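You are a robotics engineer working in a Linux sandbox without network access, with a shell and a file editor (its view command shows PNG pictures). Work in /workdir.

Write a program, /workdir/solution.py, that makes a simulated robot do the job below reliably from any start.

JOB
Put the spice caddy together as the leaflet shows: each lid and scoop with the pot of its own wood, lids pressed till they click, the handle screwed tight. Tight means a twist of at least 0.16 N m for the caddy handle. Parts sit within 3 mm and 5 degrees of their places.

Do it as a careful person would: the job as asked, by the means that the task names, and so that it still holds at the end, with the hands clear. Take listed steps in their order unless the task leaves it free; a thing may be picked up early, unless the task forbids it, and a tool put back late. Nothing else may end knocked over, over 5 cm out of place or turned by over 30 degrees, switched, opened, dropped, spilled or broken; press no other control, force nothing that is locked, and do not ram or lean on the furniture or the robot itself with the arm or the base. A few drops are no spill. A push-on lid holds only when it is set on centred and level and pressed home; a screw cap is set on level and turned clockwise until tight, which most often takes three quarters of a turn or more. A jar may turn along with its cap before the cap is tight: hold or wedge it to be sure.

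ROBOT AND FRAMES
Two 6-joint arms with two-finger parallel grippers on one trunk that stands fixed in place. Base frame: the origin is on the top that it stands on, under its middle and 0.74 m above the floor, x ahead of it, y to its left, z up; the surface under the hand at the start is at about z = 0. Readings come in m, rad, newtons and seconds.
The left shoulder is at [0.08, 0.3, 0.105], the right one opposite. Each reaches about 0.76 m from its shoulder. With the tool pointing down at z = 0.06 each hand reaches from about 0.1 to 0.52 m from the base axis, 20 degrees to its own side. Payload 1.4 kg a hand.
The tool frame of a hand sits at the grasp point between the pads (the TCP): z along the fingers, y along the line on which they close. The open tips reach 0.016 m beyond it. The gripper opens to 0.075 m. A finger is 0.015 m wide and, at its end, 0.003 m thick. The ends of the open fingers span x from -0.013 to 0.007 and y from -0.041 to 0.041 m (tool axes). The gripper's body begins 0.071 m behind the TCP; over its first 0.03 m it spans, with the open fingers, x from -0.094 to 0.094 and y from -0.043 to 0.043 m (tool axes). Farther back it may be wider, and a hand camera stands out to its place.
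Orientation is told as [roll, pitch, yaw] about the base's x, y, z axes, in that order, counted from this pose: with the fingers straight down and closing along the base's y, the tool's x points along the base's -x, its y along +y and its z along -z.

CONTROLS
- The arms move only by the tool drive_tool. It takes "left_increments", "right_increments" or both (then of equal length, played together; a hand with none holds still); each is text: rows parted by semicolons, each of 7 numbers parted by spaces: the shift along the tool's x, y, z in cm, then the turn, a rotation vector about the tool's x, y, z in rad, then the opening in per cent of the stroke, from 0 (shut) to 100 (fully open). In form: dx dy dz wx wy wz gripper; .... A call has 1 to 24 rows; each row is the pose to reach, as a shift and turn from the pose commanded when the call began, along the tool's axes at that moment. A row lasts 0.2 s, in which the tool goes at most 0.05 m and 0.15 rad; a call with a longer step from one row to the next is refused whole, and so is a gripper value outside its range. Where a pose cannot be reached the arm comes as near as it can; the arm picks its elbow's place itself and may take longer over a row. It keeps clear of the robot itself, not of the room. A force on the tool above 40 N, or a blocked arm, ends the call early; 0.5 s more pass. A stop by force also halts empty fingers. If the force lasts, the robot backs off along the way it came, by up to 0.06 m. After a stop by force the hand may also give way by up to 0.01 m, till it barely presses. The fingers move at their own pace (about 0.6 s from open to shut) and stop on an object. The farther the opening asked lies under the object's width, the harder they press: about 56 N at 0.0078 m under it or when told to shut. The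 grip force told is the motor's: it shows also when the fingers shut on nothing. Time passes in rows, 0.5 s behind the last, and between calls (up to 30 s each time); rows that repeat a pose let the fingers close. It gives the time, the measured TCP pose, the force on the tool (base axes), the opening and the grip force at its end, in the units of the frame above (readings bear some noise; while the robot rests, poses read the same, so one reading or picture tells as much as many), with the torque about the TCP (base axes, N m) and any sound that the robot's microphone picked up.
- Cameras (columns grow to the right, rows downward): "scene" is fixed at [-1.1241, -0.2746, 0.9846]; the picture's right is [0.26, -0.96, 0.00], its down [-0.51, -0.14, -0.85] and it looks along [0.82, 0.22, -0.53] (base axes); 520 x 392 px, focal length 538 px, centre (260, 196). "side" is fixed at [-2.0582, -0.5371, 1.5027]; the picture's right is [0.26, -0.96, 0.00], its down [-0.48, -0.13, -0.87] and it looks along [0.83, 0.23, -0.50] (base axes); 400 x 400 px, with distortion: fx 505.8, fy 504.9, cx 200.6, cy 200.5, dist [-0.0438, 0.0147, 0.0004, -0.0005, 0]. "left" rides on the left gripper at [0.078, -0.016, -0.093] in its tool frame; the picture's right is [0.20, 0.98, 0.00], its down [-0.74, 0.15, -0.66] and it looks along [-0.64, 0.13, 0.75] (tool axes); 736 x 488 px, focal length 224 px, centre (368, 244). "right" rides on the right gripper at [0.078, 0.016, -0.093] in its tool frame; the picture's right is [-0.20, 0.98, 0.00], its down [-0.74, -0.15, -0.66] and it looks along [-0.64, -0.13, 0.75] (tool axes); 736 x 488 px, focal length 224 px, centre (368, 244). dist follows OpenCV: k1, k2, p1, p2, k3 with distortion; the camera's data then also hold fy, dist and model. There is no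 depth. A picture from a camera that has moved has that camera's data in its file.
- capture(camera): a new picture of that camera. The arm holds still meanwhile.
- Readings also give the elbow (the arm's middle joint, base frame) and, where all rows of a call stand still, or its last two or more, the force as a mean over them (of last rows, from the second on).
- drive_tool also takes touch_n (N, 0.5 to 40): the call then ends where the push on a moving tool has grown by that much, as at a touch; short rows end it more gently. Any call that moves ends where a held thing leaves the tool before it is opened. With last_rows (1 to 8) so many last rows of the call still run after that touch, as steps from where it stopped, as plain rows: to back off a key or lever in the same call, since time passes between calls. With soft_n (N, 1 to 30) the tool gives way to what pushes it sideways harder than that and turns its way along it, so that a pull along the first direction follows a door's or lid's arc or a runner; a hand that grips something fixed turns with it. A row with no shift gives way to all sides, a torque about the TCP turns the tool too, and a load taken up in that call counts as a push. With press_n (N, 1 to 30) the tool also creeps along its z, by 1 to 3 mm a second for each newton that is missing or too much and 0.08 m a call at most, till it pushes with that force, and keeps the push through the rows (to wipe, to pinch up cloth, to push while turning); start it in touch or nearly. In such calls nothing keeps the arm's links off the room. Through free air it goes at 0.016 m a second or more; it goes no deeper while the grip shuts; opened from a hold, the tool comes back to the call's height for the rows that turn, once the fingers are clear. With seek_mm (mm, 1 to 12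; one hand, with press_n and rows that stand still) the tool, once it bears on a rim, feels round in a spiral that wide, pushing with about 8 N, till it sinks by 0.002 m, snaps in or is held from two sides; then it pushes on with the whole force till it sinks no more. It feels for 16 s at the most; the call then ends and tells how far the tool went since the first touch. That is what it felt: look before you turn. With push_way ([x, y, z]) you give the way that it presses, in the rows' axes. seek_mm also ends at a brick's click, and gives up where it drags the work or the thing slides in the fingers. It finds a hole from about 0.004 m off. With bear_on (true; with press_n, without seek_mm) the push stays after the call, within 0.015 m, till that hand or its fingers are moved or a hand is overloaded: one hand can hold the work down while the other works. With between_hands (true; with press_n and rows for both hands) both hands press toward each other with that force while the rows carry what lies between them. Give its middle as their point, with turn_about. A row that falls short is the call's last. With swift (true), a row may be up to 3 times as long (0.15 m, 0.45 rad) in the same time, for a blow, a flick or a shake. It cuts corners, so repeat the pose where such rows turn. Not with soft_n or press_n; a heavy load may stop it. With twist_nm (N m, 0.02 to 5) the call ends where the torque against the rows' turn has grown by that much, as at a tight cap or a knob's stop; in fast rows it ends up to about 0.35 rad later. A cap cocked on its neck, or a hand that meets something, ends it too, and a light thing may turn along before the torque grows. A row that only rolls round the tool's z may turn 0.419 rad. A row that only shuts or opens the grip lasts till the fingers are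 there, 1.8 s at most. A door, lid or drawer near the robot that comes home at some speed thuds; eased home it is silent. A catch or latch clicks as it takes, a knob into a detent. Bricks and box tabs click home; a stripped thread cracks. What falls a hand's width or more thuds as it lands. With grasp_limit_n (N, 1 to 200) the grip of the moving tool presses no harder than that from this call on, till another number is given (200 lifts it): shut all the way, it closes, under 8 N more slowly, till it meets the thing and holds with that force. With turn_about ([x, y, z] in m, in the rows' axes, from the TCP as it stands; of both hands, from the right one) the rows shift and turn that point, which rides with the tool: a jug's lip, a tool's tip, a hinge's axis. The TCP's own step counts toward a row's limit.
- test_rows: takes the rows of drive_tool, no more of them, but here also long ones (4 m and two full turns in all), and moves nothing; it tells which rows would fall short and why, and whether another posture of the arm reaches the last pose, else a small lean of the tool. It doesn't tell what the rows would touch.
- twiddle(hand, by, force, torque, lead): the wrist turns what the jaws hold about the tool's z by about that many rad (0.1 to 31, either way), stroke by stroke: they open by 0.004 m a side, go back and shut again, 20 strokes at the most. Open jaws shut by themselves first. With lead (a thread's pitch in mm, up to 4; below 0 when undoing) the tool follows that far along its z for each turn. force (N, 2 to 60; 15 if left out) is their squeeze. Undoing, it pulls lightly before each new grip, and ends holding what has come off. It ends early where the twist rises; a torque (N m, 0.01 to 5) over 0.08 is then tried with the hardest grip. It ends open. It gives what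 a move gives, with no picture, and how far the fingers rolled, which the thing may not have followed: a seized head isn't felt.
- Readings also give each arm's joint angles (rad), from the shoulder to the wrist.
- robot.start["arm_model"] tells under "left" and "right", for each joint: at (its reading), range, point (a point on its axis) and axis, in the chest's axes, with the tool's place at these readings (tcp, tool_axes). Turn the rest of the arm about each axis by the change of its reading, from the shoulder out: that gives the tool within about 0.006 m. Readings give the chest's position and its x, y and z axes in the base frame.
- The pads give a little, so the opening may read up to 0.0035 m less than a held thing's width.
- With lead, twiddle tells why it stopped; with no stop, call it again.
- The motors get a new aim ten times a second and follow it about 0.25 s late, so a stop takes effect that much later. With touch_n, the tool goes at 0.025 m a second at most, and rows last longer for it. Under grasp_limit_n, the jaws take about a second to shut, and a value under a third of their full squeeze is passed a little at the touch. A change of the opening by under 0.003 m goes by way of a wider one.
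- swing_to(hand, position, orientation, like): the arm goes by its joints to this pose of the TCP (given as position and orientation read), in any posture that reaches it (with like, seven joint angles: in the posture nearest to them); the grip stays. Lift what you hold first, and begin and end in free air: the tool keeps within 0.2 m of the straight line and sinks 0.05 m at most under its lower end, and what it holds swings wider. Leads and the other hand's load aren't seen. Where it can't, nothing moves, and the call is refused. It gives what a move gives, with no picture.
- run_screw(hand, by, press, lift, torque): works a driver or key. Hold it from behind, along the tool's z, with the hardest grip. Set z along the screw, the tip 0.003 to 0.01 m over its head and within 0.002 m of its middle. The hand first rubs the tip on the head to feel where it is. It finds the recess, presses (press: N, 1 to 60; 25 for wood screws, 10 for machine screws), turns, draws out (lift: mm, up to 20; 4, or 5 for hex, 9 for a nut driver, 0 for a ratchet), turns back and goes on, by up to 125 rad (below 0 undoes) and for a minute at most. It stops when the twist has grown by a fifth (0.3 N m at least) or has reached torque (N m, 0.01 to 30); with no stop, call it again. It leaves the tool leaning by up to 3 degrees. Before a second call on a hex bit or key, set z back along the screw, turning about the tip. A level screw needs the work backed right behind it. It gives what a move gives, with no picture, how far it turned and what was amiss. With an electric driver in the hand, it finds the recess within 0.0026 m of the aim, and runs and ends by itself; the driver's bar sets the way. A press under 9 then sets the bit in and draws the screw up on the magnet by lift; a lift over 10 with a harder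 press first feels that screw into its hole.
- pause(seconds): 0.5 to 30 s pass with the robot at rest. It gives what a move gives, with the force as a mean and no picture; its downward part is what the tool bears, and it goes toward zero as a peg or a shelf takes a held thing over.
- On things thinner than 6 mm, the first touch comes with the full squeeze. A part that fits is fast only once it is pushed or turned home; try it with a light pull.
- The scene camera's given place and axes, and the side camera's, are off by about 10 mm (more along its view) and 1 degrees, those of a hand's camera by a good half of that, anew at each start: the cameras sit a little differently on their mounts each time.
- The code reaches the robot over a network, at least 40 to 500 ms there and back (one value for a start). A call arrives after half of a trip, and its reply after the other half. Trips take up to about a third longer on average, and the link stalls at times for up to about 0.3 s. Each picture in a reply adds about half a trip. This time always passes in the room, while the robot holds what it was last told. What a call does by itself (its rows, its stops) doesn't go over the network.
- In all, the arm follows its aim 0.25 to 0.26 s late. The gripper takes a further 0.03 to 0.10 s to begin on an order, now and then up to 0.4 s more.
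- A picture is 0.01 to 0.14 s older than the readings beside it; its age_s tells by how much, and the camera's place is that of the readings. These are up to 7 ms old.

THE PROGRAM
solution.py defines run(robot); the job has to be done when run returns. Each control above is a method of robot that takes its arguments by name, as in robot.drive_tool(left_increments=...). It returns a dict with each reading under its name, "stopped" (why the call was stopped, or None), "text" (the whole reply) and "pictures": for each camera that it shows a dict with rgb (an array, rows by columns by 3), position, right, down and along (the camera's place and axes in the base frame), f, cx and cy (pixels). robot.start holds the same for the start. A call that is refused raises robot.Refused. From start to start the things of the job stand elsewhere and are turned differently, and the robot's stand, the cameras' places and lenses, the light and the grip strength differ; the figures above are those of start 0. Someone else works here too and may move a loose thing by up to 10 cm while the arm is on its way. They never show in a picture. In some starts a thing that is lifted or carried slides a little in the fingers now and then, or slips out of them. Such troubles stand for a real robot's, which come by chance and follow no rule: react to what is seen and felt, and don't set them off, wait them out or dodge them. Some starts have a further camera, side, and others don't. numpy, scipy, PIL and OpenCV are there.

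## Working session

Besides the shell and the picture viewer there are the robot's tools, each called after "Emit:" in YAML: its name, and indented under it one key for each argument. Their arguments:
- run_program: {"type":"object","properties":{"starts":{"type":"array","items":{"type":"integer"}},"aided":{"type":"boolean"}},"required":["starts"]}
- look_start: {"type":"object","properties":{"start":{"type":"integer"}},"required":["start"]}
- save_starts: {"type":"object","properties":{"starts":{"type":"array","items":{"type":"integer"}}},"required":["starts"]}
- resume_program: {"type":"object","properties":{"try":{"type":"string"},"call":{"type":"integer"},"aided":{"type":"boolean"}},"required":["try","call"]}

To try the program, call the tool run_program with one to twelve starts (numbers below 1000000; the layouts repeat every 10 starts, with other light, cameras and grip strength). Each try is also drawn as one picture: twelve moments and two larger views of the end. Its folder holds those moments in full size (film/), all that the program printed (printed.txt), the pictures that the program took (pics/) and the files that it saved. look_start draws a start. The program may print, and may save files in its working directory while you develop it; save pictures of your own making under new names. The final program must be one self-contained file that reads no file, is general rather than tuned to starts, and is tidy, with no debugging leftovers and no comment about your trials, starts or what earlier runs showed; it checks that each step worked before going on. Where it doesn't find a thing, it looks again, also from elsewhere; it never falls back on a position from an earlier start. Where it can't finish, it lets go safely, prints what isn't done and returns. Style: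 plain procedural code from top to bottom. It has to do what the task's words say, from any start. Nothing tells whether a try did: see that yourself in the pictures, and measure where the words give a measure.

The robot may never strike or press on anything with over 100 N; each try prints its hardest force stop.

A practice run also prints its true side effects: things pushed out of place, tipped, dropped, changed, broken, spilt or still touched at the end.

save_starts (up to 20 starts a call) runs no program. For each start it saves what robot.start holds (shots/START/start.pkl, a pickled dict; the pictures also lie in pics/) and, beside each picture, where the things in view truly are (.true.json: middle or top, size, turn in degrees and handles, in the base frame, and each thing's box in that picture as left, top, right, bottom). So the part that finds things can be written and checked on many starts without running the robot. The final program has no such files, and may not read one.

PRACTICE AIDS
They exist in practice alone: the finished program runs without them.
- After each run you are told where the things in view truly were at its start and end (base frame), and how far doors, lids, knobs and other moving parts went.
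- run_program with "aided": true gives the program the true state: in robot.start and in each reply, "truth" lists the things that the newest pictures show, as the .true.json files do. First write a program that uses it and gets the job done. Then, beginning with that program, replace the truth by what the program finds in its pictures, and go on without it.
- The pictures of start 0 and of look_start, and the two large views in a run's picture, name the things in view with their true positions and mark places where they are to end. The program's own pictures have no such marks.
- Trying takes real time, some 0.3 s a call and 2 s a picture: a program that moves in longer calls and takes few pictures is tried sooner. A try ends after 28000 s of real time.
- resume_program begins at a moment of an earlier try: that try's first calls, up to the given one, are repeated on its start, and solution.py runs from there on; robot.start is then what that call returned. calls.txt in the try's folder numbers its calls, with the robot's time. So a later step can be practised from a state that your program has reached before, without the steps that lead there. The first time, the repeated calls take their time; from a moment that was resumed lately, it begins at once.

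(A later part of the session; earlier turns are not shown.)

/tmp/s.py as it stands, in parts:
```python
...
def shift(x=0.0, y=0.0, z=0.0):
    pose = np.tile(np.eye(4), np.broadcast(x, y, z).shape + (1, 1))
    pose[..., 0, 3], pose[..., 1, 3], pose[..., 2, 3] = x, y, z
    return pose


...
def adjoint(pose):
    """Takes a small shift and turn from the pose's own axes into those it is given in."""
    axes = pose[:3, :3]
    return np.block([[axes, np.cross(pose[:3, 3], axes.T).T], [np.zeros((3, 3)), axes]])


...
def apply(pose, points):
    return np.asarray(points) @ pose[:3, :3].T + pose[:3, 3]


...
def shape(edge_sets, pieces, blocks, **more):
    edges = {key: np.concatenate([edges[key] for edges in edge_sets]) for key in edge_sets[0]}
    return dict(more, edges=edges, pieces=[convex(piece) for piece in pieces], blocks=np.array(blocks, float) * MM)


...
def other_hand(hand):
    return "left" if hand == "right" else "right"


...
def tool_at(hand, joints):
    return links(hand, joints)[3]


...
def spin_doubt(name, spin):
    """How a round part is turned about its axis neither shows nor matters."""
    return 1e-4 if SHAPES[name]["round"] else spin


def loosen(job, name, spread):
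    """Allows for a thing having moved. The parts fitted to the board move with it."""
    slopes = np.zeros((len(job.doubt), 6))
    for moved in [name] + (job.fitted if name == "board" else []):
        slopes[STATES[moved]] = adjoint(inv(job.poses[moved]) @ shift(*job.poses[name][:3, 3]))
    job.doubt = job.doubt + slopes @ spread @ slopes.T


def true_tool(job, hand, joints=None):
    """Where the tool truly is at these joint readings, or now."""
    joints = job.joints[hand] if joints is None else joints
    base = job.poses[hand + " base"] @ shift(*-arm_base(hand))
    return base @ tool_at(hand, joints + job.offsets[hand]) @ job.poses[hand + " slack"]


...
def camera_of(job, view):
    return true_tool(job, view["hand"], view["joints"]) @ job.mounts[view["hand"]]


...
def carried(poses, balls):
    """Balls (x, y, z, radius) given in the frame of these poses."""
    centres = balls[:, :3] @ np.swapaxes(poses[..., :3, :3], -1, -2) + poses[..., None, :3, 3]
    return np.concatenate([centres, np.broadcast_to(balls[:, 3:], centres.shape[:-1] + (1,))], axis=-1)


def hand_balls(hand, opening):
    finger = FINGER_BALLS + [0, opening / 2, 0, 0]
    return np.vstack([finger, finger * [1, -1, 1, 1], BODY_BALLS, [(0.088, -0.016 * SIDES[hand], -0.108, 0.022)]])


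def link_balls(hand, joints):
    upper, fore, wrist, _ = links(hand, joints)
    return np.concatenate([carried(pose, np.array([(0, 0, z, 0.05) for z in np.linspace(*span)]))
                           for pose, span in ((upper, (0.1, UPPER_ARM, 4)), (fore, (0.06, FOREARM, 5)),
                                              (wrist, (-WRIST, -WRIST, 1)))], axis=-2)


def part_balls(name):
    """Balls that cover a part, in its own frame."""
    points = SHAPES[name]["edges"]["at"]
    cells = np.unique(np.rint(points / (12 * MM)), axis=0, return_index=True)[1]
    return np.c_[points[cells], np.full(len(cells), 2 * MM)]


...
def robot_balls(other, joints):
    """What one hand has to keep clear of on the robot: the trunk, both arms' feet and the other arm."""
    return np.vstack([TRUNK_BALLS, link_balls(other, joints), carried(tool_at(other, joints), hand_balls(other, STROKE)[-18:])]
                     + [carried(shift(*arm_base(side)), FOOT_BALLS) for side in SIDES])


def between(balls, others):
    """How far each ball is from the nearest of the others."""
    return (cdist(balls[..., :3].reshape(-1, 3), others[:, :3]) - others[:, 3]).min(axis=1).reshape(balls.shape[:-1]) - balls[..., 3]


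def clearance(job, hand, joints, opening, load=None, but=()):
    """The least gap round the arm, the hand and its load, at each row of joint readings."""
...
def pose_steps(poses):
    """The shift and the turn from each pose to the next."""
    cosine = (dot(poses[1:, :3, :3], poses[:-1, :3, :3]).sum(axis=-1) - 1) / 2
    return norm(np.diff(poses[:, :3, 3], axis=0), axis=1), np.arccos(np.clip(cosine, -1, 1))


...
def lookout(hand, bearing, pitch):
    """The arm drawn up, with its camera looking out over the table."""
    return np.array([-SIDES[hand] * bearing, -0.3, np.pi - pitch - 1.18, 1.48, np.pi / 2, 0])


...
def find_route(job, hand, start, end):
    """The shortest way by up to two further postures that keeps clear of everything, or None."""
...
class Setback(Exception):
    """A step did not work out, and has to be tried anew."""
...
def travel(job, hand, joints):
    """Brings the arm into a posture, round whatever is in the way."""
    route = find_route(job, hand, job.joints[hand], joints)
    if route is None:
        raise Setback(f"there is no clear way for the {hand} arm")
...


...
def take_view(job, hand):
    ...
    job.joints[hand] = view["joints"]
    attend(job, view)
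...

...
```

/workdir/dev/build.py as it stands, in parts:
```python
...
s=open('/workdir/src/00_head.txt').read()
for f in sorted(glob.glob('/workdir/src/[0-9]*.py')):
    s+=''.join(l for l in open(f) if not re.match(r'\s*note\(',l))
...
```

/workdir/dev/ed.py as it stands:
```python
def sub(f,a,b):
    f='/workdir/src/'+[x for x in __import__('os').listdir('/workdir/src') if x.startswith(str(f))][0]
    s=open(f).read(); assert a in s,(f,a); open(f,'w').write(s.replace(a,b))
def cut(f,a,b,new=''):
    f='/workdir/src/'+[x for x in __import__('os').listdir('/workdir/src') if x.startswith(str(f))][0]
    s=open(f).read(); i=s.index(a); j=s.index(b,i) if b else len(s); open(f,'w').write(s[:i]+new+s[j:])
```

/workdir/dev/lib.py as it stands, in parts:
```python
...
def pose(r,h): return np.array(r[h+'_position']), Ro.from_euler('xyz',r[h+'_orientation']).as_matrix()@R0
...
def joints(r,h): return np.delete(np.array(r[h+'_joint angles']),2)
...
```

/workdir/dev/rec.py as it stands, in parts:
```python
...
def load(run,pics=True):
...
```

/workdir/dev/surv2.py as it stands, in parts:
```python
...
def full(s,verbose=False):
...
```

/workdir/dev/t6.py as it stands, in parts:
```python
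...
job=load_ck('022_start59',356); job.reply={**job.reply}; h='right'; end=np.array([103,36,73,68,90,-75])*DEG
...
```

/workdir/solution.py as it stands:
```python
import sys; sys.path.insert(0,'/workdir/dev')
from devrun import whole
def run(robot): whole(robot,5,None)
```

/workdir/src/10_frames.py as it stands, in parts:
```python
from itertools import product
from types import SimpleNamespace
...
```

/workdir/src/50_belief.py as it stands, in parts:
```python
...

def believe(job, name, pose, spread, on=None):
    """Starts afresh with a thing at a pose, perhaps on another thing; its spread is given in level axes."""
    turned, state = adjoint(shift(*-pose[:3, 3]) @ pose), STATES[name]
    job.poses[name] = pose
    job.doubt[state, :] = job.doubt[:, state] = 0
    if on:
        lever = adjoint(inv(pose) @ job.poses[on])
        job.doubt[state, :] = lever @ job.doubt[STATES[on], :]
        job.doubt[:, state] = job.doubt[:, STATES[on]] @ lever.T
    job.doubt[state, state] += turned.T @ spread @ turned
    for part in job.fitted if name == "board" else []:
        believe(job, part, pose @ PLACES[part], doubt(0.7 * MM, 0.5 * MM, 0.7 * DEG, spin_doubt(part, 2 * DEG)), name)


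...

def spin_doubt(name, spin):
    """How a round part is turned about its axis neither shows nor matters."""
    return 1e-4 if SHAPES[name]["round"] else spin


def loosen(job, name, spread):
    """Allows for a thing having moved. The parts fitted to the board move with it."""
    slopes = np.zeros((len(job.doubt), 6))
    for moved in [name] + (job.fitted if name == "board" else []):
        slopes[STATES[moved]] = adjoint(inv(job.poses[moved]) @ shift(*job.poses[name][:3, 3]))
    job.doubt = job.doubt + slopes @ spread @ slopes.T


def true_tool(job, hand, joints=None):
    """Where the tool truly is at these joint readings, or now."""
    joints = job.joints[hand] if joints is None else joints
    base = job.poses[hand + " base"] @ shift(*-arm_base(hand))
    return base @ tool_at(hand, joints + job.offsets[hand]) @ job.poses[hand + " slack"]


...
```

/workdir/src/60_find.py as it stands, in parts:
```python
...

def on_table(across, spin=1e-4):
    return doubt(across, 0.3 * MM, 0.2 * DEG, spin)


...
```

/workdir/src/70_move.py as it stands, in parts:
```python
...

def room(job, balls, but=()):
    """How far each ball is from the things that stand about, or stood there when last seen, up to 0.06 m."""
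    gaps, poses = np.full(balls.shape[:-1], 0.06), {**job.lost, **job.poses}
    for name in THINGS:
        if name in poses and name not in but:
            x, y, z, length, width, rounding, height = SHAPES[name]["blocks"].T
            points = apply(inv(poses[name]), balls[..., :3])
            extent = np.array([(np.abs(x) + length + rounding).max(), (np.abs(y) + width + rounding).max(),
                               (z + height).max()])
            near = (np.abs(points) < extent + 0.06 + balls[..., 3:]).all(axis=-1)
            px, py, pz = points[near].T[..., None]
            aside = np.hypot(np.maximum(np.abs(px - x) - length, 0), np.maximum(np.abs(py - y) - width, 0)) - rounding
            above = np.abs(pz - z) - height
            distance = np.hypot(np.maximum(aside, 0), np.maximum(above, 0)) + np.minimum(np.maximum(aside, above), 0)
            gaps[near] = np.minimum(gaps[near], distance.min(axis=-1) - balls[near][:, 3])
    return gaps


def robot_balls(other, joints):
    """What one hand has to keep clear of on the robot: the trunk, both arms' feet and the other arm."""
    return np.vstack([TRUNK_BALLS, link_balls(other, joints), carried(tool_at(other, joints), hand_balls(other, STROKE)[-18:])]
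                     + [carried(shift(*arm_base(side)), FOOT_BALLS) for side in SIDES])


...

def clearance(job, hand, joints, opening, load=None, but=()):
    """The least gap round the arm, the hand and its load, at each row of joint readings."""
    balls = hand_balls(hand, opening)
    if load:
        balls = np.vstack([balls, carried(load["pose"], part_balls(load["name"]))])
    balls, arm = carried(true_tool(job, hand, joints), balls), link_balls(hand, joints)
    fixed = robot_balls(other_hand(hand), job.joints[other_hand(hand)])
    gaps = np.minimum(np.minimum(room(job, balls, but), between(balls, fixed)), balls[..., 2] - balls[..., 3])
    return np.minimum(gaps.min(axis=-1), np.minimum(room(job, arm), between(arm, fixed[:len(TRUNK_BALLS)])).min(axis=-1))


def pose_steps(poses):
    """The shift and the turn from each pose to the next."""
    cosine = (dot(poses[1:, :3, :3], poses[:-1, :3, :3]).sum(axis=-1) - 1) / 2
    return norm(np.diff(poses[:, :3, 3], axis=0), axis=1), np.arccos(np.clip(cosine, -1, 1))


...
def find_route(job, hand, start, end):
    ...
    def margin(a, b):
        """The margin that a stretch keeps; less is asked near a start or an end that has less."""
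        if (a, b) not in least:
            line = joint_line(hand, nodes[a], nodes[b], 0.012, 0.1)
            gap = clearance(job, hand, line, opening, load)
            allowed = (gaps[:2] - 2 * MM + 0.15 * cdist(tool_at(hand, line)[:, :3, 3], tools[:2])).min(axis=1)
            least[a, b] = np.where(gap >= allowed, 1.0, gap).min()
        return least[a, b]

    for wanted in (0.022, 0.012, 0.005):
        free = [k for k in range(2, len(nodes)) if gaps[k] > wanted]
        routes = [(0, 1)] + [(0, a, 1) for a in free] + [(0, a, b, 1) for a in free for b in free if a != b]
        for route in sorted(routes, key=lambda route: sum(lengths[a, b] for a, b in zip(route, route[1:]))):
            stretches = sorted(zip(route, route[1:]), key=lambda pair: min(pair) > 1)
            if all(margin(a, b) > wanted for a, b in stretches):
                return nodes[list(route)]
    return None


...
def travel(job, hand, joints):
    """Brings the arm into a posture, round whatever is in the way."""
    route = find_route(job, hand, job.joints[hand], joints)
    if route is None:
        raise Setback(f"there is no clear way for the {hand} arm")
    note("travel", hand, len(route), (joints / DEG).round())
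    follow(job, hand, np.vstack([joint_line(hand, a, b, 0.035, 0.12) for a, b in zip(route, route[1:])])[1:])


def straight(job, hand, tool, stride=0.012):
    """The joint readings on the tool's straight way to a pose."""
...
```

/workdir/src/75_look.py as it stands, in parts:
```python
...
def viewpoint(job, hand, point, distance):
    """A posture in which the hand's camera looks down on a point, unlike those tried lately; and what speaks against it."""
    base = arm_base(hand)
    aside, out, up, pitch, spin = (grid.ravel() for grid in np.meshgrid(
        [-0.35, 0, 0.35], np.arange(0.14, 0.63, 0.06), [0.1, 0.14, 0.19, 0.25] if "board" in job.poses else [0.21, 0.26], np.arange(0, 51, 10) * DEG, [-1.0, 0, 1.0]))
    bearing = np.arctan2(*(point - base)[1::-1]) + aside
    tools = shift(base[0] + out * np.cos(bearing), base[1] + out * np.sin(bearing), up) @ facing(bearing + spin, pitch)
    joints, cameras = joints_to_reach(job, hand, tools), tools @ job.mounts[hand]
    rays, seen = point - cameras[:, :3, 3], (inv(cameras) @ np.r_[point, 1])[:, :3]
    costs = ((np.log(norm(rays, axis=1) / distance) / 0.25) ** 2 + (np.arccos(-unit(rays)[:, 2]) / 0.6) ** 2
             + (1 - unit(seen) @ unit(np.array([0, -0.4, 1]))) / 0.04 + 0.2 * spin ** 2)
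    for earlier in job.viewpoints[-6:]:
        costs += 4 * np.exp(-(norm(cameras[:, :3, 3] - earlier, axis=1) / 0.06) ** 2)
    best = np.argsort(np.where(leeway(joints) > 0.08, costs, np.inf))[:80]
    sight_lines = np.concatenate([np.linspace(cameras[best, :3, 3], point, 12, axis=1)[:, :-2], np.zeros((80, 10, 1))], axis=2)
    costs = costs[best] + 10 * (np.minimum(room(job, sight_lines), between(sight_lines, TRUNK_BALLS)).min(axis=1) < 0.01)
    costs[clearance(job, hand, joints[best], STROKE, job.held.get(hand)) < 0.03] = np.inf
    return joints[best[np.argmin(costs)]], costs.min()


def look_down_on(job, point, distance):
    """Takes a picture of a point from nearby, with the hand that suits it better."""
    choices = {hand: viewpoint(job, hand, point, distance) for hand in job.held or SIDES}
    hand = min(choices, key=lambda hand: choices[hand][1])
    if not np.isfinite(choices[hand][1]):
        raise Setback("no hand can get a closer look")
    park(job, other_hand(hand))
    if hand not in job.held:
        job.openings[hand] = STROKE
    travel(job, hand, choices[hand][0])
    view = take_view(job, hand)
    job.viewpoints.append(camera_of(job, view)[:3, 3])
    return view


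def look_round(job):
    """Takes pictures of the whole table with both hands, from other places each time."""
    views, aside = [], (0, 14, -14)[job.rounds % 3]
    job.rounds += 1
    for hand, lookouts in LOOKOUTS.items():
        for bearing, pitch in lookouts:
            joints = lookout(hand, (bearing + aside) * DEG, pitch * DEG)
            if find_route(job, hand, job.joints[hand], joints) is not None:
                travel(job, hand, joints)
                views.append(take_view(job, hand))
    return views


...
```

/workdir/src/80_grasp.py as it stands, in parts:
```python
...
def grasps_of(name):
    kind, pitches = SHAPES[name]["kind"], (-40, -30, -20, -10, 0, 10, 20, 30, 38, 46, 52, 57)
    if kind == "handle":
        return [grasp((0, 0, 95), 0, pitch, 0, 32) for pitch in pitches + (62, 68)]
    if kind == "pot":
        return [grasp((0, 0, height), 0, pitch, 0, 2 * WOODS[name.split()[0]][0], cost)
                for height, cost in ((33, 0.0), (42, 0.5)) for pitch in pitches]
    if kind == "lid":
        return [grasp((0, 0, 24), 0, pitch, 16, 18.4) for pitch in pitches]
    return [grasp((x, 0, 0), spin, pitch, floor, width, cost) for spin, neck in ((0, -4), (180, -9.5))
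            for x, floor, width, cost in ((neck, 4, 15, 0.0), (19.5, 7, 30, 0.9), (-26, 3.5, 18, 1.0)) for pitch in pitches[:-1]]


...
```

View /workdir/pics/m0.png

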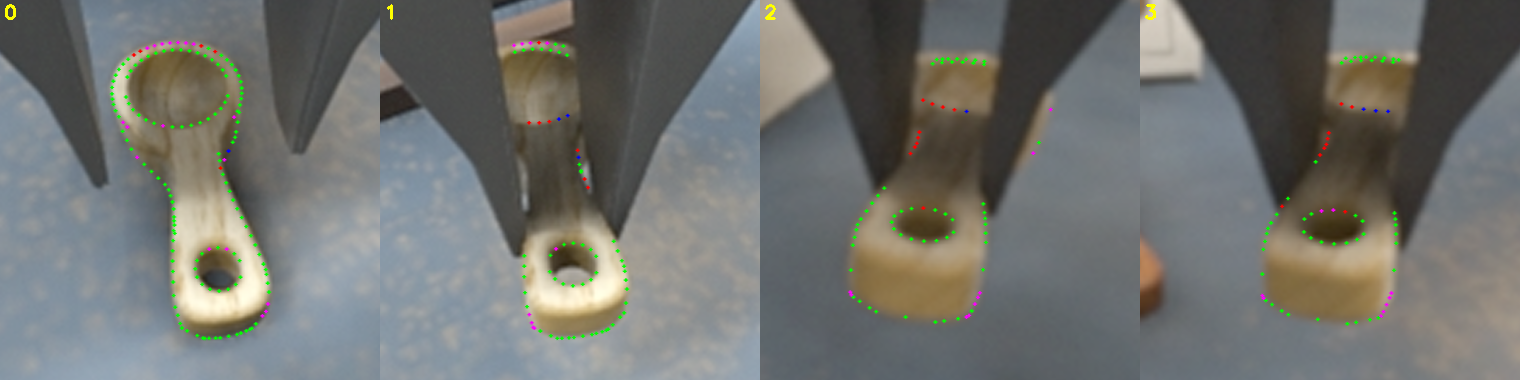

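```bash
cd /workdir/dev; export OMP_NUM_THREADS=1 OPENBLAS_NUM_THREADS=1; python - <<'EOF'
from ed import *
import re
cut(70,"def room(","def robot_balls(",'''def gaps_to(form, pose, balls):
    """How far each ball is from a shape, up to 0.06 m."""
    x, y, z, length, width, rounding, height = form["blocks"].T
    points, gaps = apply(inv(pose), balls[..., :3]), np.full(balls.shape[:-1], 0.06)
    extent = np.array([(np.abs(x) + length + rounding).max(), (np.abs(y) + width + rounding).max(), (z + height).max()])
    near = (np.abs(points) < extent + 0.06 + balls[..., 3:]).all(axis=-1)
    px, py, pz = points[near].T[..., None]
    aside = np.hypot(np.maximum(np.abs(px - x) - length, 0), np.maximum(np.abs(py - y) - width, 0)) - rounding
    above = np.abs(pz - z) - height
    distance = np.hypot(np.maximum(aside, 0), np.maximum(above, 0)) + np.minimum(np.maximum(aside, above), 0)
    gaps[near] = np.minimum(0.06, distance.min(axis=-1) - balls[near][:, 3])
    return gaps


def gaps_to_things(job, balls, but=()):
    """How far each ball is from each thing that stands about, or stood there when it was last seen."""
    poses = {**job.lost, **job.poses}
    return [gaps_to(SHAPES[name], poses[name], balls) for name in THINGS if name in poses and name not in but]


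def room(job, balls, but=()):
    """How far each ball is from the nearest thing, up to 0.06 m."""
    return np.min([np.full(balls.shape[:-1], 0.06), *gaps_to_things(job, balls, but)], axis=0)


''')
cut(70,"def clearance(","def pose_steps(",'''def clearance(job, hand, joints, opening, load=None):
    """The gaps from the arm, the hand and its load to each obstacle, at each row of joint readings."""
    balls = hand_balls(hand, opening)
    if load:
        balls = np.vstack([balls, carried(load["pose"], part_balls(load["name"]))])
    balls, arm = carried(true_tool(job, hand, joints), balls), link_balls(hand, joints)
    gaps = [balls[..., 2] - balls[..., 3], between(balls, robot_balls(other_hand(hand), job.joints[other_hand(hand)])),
            between(arm, TRUNK_BALLS), *gaps_to_things(job, np.concatenate([balls, arm], axis=-2))]
    return np.stack([gap.min(axis=-1) for gap in gaps], axis=-1)


''')
sub(70,'''"""The margin that a stretch keeps; less is asked near a start or an end that has less."""''','''"""The margin that a stretch keeps; less is asked to an obstacle near a start or an end that has less to it."""''')
sub(70,"allowed = (gaps[:2] - 2 * MM + 0.15 * cdist(tool_at(hand, line)[:, :3, 3], tools[:2])).min(axis=1)",
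 "away = cdist(tool_at(hand, line)[:, :3, 3], tools[:2])[..., None]\n            allowed = (gaps[:2] - 2 * MM + 0.15 * away).min(axis=1)")
sub(70,"if gaps[k] > wanted]","if gaps[k].min() > wanted]")
sub(70,'''for a, b in zip(route, route[1:])])[1:])
''','''for a, b in zip(route, route[1:])])[1:])
    if norm((tool_at(hand, job.joints[hand]) - tool_at(hand, joints))[:3, 3]) > 0.03:
        raise Setback(f"the {hand} arm did not get where it was sent")
''')
sub(75,"job.held.get(hand)) < 0.03]","job.held.get(hand)).min(axis=1) < 0.03]")
sub(75,'''    travel(job, hand, choices[hand][0])
    view = take_view(job, hand)
    job.viewpoints.append(camera_of(job, view)[:3, 3])
    return view
''','''    job.viewpoints.append((true_tool(job, hand, choices[hand][0]) @ job.mounts[hand])[:3, 3])
    travel(job, hand, choices[hand][0])
    return take_view(job, hand)
''')
sub(75,'''            joints = lookout(hand, (bearing + aside) * DEG, pitch * DEG)
            if find_route(job, hand, job.joints[hand], joints) is not None:
                travel(job, hand, joints)
                views.append(take_view(job, hand))
''','''            with suppress(Setback):
                travel(job, hand, lookout(hand, (bearing + aside) * DEG, pitch * DEG))
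                views.append(take_view(job, hand))
''')
sub(10,"from itertools","from contextlib import suppress\nfrom itertools")
# own-axis spin of round parts
cut(50,"def spin_doubt(","def true_tool(",'''def loosen(job, name, spread):
    """Allows for a thing having moved. The parts fitted to the board move with it."""
    slopes = np.zeros((len(job.doubt), 6))
    for moved in [name] + (job.fitted if name == "board" else []):
        slopes[STATES[moved]] = own_axes(moved, inv(job.poses[moved]) @ shift(*job.poses[name][:3, 3]))
    job.doubt = job.doubt + slopes @ spread @ slopes.T


''')
sub(50,"def believe(",'''def own_axes(name, pose):
    """Takes a small move into a thing's own axes. How a round part is turned about its axis neither shows nor matters."""
    return adjoint(pose) * np.c_[[1, 1, 1, 1, 1, not (name in SHAPES and SHAPES[name]["round"])]]


def believe(''')
sub(50,"turned, state = adjoint(shift(*-pose[:3, 3]) @ pose), STATES[name]","turned, state = own_axes(name, inv(pose) @ shift(*pose[:3, 3])), STATES[name]")
sub(50,"turned.T @ spread @ turned","turned @ spread @ turned.T")
import glob
for f in glob.glob('/workdir/src/[0-9]*.py'):
    s=open(f).read(); s=re.sub(r'spin_doubt\(\w+, ([^()]*)\)',r'\1',s); open(f,'w').write(s)
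sub(60,"def on_table(across, spin=1e-4):","def on_table(across, spin):")
sub(80,'''for spin, neck in ((0, -4), (180, -9.5))
            for x, floor, width, cost in ((neck, 4, 15, 0.0),''','''for spin in (0, 180)
            for x, floor, width, cost in ((-9.5, 4, 15, 0.0),''')
EOF
grep -n "spin_doubt\|on_table(" ../src/*.py; python t6.py >/dev/null; cat plan0.py
```

```text
../src/60_find.py:108:def on_table(across, spin):
../src/60_find.py:116:                 on_table(0.02, 6 * DEG))
../src/60_find.py:142:    return adopt(job, views, "rest", match_flat(chart, patches, np.arange(0, 180, 3) * DEG, 3), on_table(5 * MM, 2 * DEG), 0.6)
../src/60_find.py:217:    return doubt(across, 4 * MM, 12 * DEG, spin) if near_rest(job, pose[:3, 3], 0.03) else on_table(across, spin)
../src/90_job.py:14:        loosen(job, name, on_table(across, across / 0.12))
from replay import *
import time
def mkjob(s):
    old=pickle.load(open(f'job{s}.pkl','rb')); job=new_job(type('R',(),{'start':shots(f'006_start{s}')[0]['state']}))
    for k in('poses','offsets','mounts','table','bare','reply'): setattr(job,k,getattr(old,k))
    job.poses={n:p for n,p in job.poses.items()}
    for h in SIDES: job.joints[h]=PARKED[h]; job.poses.setdefault(h+' base',shift(*arm_base(h))@BASE_ERROR); job.poses[h+' slack']=np.eye(4)
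    return job
if __name__=='__main__':
  for s in map(int,sys.argv[1:]):
    job=mkjob(s); out=[]; t0=time.time()
    for n in PLACES:
        goal=job.poses['board']@PLACES[n]; o=n[0]+n.split()[-1][:3]+':'
        for k in range(3):
            try: h,g,P=plan_move(job,n,goal)
            except Setback: o+='FAIL'; break
            G=g['pose']; o+='%s%d%s'%(h[0].upper(),round(np.arcsin(-G[2,0])/DEG),{.7:'b',1:'e'}.get(g['cost'],''))+'(%s)'%NOTES[-1].split()[-3]
            if P is None: break
            job.poses[n]=P
        job.poses[n]=goal; out.append(o)
    print(s,' '.join(out),round(time.time()-t0))
```

```bash
cd /workdir; ls; ls src dev; wc -l src/*; cat dev/wrap.sh dev/build.py
```

```text
dev
pics
runs
shots
solution.py
src
start0
dev:
__pycache__
a.txt
b.txt
bench.py
board0.pkl
build.py
bundle.py
cal0.py
cal1.pkl
cal1.py
cal2.py
cal3.py
check.py
col0.py
core.py
data.py
devrun.py
ed.py
ep.py
fing0.py
fing1.py
fit0.py
fr0.py
fr1.py
fr2.py
job20.pkl
job21.pkl
job22.pkl
job23.pkl
job24.pkl
job25.pkl
job26.pkl
job27.pkl
job28.pkl
job29.pkl
kin0.py
lay2.py
layouts.py
lib.py
map.py
meas0.py
mkbench.py
mkjobs.py
moved.py
n.sh
obs20.pkl
obs21.pkl
obs22.pkl
obs23.pkl
obs24.pkl
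obs25.pkl
obs26.pkl
obs27.pkl
obs28.pkl
obs29.pkl
ov.py
p.out
pics.py
plan0.py
prof.py
rec.py
replay.py
shape2.py
shape3.py
shape4.py
shapefit.py
show.py
surv.py
surv2.py
t1.py
t2.py
t3.py
t4.py
t5.py
t6.py
view.py
wrap.sh

src:
00_head.txt
10_frames.py
20_shapes.py
25_things.py
30_arm.py
40_fit.py
50_belief.py
60_find.py
70_move.py
75_look.py
80_grasp.py
90_job.py
95_run.py
    7 src/00_head.txt
   86 src/10_frames.py
   81 src/20_shapes.py
   87 src/25_things.py
   77 src/30_arm.py
  138 src/40_fit.py
  188 src/50_belief.py
  273 src/60_find.py
  252 src/70_move.py
  150 src/75_look.py
  108 src/80_grasp.py
  189 src/90_job.py
  213 src/95_run.py
 1849 total
#!/bin/bash
# wrap.sh [most] [run call] : make solution.py the dev wrapper
ck=None; [ -n "$2" ] && ck="('$2',$3)"
printf "import sys; sys.path.insert(0,'/workdir/dev')\nfrom devrun import whole\ndef run(robot): whole(robot,${1:-8},$ck)\n" > /workdir/solution.py
"python build.py [out] : concatenate src into one file, without the note(...) lines"
import glob,re,sys,ast
s=open('/workdir/src/00_head.txt').read()
for f in sorted(glob.glob('/workdir/src/[0-9]*.py')):
    s+=''.join(l for l in open(f) if not re.match(r'\s*note\(',l))
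assert 'note(' not in s; ast.parse(s)
open(sys.argv[1] if len(sys.argv)>1 else '/workdir/solution.py','w').write(s); print(len(s.splitlines()),'lines')
```

```bash
cd /workdir; cat src/00_head.txt src/10_frames.py src/20_shapes.py src/25_things.py
```

```text
"""Puts the spice caddy together: the handle screwed on, then the pots, their lids and the scoops.

The hand cameras survey the table, and the known shapes of the things are fitted to the edges in
the pictures. The same fits tell how far the arms' readings are off. Each part is looked at again
before it is taken, in the fingers, over its place and after it is let go; a step that does not
work out is tried anew.
"""
from contextlib import suppress
from itertools import product
from types import SimpleNamespace

import cv2
import numpy as np
from scipy.spatial import ConvexHull
from scipy.spatial.distance import cdist
from scipy.spatial.transform import Rotation

MM = 0.001
DEG = np.pi / 180
UP = np.array([0.0, 0.0, 1.0])
inv = np.linalg.inv
norm = np.linalg.norm


# ---------------------------------------------------------------- poses as 4 x 4 matrices

def shift(x=0.0, y=0.0, z=0.0):
    pose = np.tile(np.eye(4), np.broadcast(x, y, z).shape + (1, 1))
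    pose[..., 0, 3], pose[..., 1, 3], pose[..., 2, 3] = x, y, z
    return pose


def raised(pose, rise):
    return shift(z=rise) @ pose


def turn(axis, angle):
    """The turn about "x", "y" or "z"; an array of angles gives an array of poses."""
    i, j = {"x": (1, 2), "y": (2, 0), "z": (0, 1)}[axis]
    pose = np.tile(np.eye(4), np.shape(angle) + (1, 1))
    pose[..., i, i] = pose[..., j, j] = np.cos(angle)
    pose[..., j, i], pose[..., i, j] = np.sin(angle), -np.sin(angle)
    return pose


def to_pose(vector):
    """The pose of a shift and a rotation vector."""
    pose = shift(*vector[:3])
    pose[:3, :3] = cv2.Rodrigues(np.array(vector[3:], float))[0]
    return pose


def to_vector(pose):
    return np.r_[pose[:3, 3], Rotation.from_matrix(pose[:3, :3]).as_rotvec()]


def adjoint(pose):
    """Takes a small shift and turn from the pose's own axes into those it is given in."""
    axes = pose[:3, :3]
    return np.block([[axes, np.cross(pose[:3, 3], axes.T).T], [np.zeros((3, 3)), axes]])


def doubt(across, up, tilt, spin):
    """The covariance of a pose."""
    return np.diag(np.square([across, across, up, tilt, tilt, spin]))


def apply(pose, points):
    return np.asarray(points) @ pose[:3, :3].T + pose[:3, 3]


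def unit(vectors):
    return vectors / np.maximum(norm(vectors, axis=-1, keepdims=True), 1e-12)


def dot(a, b):
    return np.sum(a * b, axis=-1)


def yaw_of(pose):
    return np.arctan2(pose[1, 0], pose[0, 0])


def tilt_of(pose):
    return np.arccos(np.clip(pose[2, 2], -1, 1))


def subdivide(line, step):
    """The corners of a line with points put in between, at most step apart."""
    line = np.array(line, float)
    pieces = [np.linspace(a, b, max(1, int(np.ceil(norm(b - a) / step))), endpoint=False)
              for a, b in zip(line, line[1:])]
    return np.vstack(pieces + [line[-1:]])


# ---------------------------------------------------------------- the shapes of things
# A shape has edges to fit to pictures, convex pieces that hide what lies behind them, and
# blocks (x, y, z, half length, half width, rounding, half height) to keep clear of.

OUTER, INNER = 1, -1


def edge_set(start, end, face, other, rim=0):
    """Edges between two faces. A rim shows as a step from a lit face to a shaded one."""
    count = len(start)
    return {"at": (start + end) / 2, "along": end - start, "face": np.broadcast_to(face, (count, 3)),
            "other": np.broadcast_to(other, (count, 3)), "rim": np.full(count, rim)}


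def skin_edges(rings):
    """The convex edges of a skin laid over a stack of closed rings."""
    ahead = np.roll(rings, -1, axis=1)
    normal = unit(np.cross(ahead[1:] - rings[:-1], rings[1:] - ahead[:-1]))
    middle = (rings[1:] + rings[:-1] + ahead[1:] + ahead[:-1]) / 4
    sets = []
    for group in ((rings[1:-1], ahead[1:-1], normal[:-1], normal[1:], middle[1:]),
                  (rings[:-1], rings[1:], np.roll(normal, 1, axis=1), normal, middle)):
        start, end, face, other, beyond = (part.reshape(-1, 3) for part in group)
        keep = (dot(face, unit(beyond - start)) < -1e-3) & (norm(end - start, axis=1) > 1e-5)
        sets.append(edge_set(start[keep], end[keep], face[keep], other[keep]))
    return sets


def rim_edges(ring, side):
    """The rim of a level face, counter-clockwise: round the face (OUTER) or a hollow in it (INNER)."""
    ahead = np.roll(ring, -1, axis=0)
    return edge_set(ring, ahead, UP, unit(np.cross(ahead - ring, UP)) * side, side)


def convex(points):
    hull = ConvexHull(np.reshape(points, (-1, 3)))
    points = hull.points[hull.vertices]
    middle = (points.min(axis=0) + points.max(axis=0)) / 2
    return {"points": points, "planes": np.unique(hull.equations.round(6), axis=0),
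            "middle": middle, "radius": norm(points - middle, axis=1).max()}


def shape(edge_sets, pieces, blocks, **more):
    edges = {key: np.concatenate([edges[key] for edges in edge_sets]) for key in edge_sets[0]}
    return dict(more, edges=edges, pieces=[convex(piece) for piece in pieces], blocks=np.array(blocks, float) * MM)


def circle(radius, z, x=0.0, y=0.0, count=60):
    angle = np.arange(count) * 2 * np.pi / count
    return np.c_[x + radius * np.cos(angle), y + radius * np.sin(angle), np.full(count, z)] * MM


def oblong(half_x, half_y, z, x=0.0, y=0.0, rounding=0.0, step=5.0):
    arc = np.linspace(0, np.pi / 2, 5 if rounding else 1)
    corners = [(x + sx * (half_x - rounding) + rounding * np.cos(a + k * np.pi / 2),
                y + sy * (half_y - rounding) + rounding * np.sin(a + k * np.pi / 2), z)
               for k, (sx, sy) in enumerate([(1, 1), (-1, 1), (-1, -1), (1, -1)]) for a in arc]
    return subdivide(corners + corners[:1], step)[:-1] * MM


def capped(rings):
    """A stack of rings with both its ends closed."""
    rings = np.array(rings)
    ends = rings.mean(axis=1, keepdims=True).repeat(rings.shape[1], axis=1)
    return np.concatenate([ends[:1], rings, ends[-1:]])


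def lathe(outline, x=0.0, y=0.0, count=60):
    """The rings of a (radius, height) outline."""
    return np.array([circle(r, z, x, y, count) for r, z in subdivide(outline, 3.0)])


def turned_shape(sections, rims=(), **more):
    """A part made on a lathe, from the outlines of its convex sections."""
    outline = list(dict.fromkeys(point for section in sections for point in section))
    pieces = [[circle(r, z, count=24) for r, z in section] for section in sections]
    blocks = [(0, 0, (s[0][1] + s[-1][1]) / 2, 0, 0, max(r for r, z in s), (s[-1][1] - s[0][1]) / 2)
              for s in sections]
    return shape(skin_edges(capped(lathe(outline))) + list(rims), pieces, blocks, round=True, **more)


def pot_shape(r):
    return turned_shape([[(r - 1.5, 0), (r, 1.5), (r, 49.7), (r - 0.3, 50)]],
                        [rim_edges(circle(r - 5.1, 50), INNER)], kind="pot")


def lid_shape(r):
    return turned_shape([[(r - 5.2, 0), (r - 5, 4.5)], [(r - 0.5, 4.5), (r, 5), (r, 10.7), (r - 2, 12.7)],
                         [(6.8, 12.7), (6.8, 19.3)], [(6.8, 19.3), (9.2, 22.1), (9.2, 30), (6.7, 32)]], kind="lid")


def handle_shape():
    return turned_shape([[(12.4, 0), (13, 0.6), (13, 17.3), (7.9, 29.6)], [(7.9, 29.6), (7.4, 74.9)],
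                         [(7.4, 74.9), (9.9, 83.3)], [(9.9, 83.3), (16, 90.2), (16, 104.3), (14.5, 106.9), (5.8, 112)]],
                        kind="handle")


def scoop_shape():
    cuts = subdivide([(-34.5, 2.6, 2.2, 8.1), (-33.7, 5, 1.1, 9.2), (-31, 8.4, 0.6, 9.7), (-26, 9, 0.6, 10.3),
                      (-20, 8.1, 0.6, 11), (-12, 6.3, 0.7, 12), (-4, 5.2, 0.5, 13), (1, 5.6, 0.4, 13.7),
                      (5, 8, 0.3, 14.2), (10, 12.1, 2.9, 14), (15, 14.2, 7.2, 14)], 2.5)
    stem = np.array([oblong(half, (top - foot) / 2, x, y=(top + foot) / 2, rounding=1.2, step=99)[:, [2, 0, 1]]
                     for x, half, foot, top in cuts])
    bowl = lathe([(4.6, 0), (8.5, 2), (11.2, 5), (14.2, 10), (15, 12), (15, 13.5), (13.7, 14)], 19.5, count=48)
    bowl_edges = [{key: value[edges["at"][:, 0] > 8 * MM] for key, value in edges.items()}
                  for edges in skin_edges(capped(bowl))]
    rims = [rim_edges(circle(12, 14, 19.5, count=36), INNER), rim_edges(circle(4.5, 10.2, PEG_X, count=16), INNER)]
    pieces = [stem[cuts[:, 0] <= -4], stem[(cuts[:, 0] >= -4) & (cuts[:, 0] <= 2)], stem[cuts[:, 0] >= 1], bowl[:, ::2]]
    blocks = [(-24.5, 0, 5.5, 1, 0, 9, 5.5), (-7, 0, 6.5, 10, 0, 6, 6.5), (19.5, 0, 7, 0, 0, 15, 7)]
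    return shape(skin_edges(capped(stem)[:-1]) + bowl_edges + rims, pieces, blocks, round=False, kind="scoop")


def board_shape():
    slab = capped([oblong(125, 84.6, z, rounding=11.8) for z in (1.1, BOARD_TOP)])
    edges, pieces = skin_edges(slab) + [rim_edges(slab[2], OUTER)], [slab]
    blocks = [(0, 0, 10, 113, 72.6, 12, 10), (0, STUD_Y, 27, 0, 0, 4, 7)]
    for radius, x in WOODS.values():
        peg = capped(lathe([(2.4, BOARD_TOP), (2.4, 28.6), (1.4, 30)], x + PEG_X, SLOT_Y, 12))
        edges += skin_edges(peg) + [rim_edges(circle(radius + 0.6, BOARD_TOP, x, SOCKET_Y), INNER),
                                    rim_edges(oblong(36.3, 17.3, BOARD_TOP, x, SLOT_Y), INNER)]
        pieces.append(peg)
        blocks.append((x + PEG_X, SLOT_Y, 25, 0, 0, 2.4, 5))
    pieces.append(lathe([(4, BOARD_TOP), (4, 34)], 0, STUD_Y, 12))
    return shape(edges, pieces, blocks, round=False, kind="board")


def rest_shape():
    rails = [capped([oblong(105, 6.5, z, y=y) for z in (0.5, 14)]) for y in (-19, 19)]
    bars = [[oblong(6, 13, z, x) for z in (0, 7)] for x in (-95, 95)]
    blocks = [(0, y, 7, 105, 6.5, 0, 7) for y in (-19, 19)] + [(x, 0, 3.5, 6, 13, 0, 3.5) for x in (-95, 95)]
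    return shape(skin_edges(rails[0]) + skin_edges(rails[1]), rails + bars, blocks, round=False, kind="rest")


def leaflet_shape():
    """A card that leans back from its front edge, with a foot behind it."""
    slope = np.linspace((-95, 0), (59.5, 260.3), 27)
    card = np.array([oblong(212, 1, z, y=y, step=15) for y, z in slope])
    blocks = [(0, (y + 90) / 2, z + 10, 212, (96 - y) / 2, 0, 10) for y, z in slope[::2]]
    return shape(skin_edges(capped(card)), [card], blocks, round=False, kind="leaflet")


def fingers_shape(opening):
    """The fingers in the tool's frame, and the gripper's body as far as it hides things."""
    cuts = subdivide([(-40, 5.9, -55.8, 2.7, 19.3), (-11.7, 5.9, -29.9, 0.9, 7.5), (3.7, 5.8, -16, 0, 4.9),
                      (15.5, 5.7, -5, 0, 2.8)], 3.0)
    edges, pieces = [], [[oblong(53, 64, z, -41) for z in (-55, -75)], [oblong(55, 45, z, -41) for z in (-75, -150)]]
    for side in (1, -1):
        rings = np.array([[(front, inner, z), (front, outer, z), (rear, min(outer, inner + 3), z), (rear, inner, z)]
                          for z, front, rear, inner, outer in np.vstack([[-62, 5.9, -76, 4, 28.5], cuts])])
        rings = (rings[:, ::side] * MM + [0, opening / 2, 0]) * [1, side, 1]
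        edges += skin_edges(capped(rings[1:])[1:])
        pieces += [rings[rings[:, 0, 2] < -11 * MM], rings[rings[:, 0, 2] > -12 * MM]]
    return shape(edges, pieces, [], round=False, kind="fingers")


BOARD_TOP, SOCKET_Y, STUD_Y, SLOT_Y, PEG_X = 20.0, 46.3, -7.5, -57.6, -24.5
WOODS = {"ash": (28.0, -80.0), "cherry": (25.5, 0.0), "walnut": (23.0, 80.0)}

# The parts in the leaflet's order, with their places in the board's frame.
SHAPES = {"handle": handle_shape()}
PLACES = {"handle": shift(0, STUD_Y * MM, BOARD_TOP * MM)}
for kind, make, y, z in (("pot", pot_shape, SOCKET_Y, 12), ("lid", lid_shape, SOCKET_Y, 55.5),
                         ("scoop", lambda radius: scoop_shape(), SLOT_Y, 17.3)):
    for wood, (radius, x) in WOODS.items():
        SHAPES[f"{wood} {kind}"], PLACES[f"{wood} {kind}"] = make(radius), shift(x * MM, y * MM, z * MM)
SHAPES.update(board=board_shape(), rest=rest_shape(), leaflet=leaflet_shape())
```

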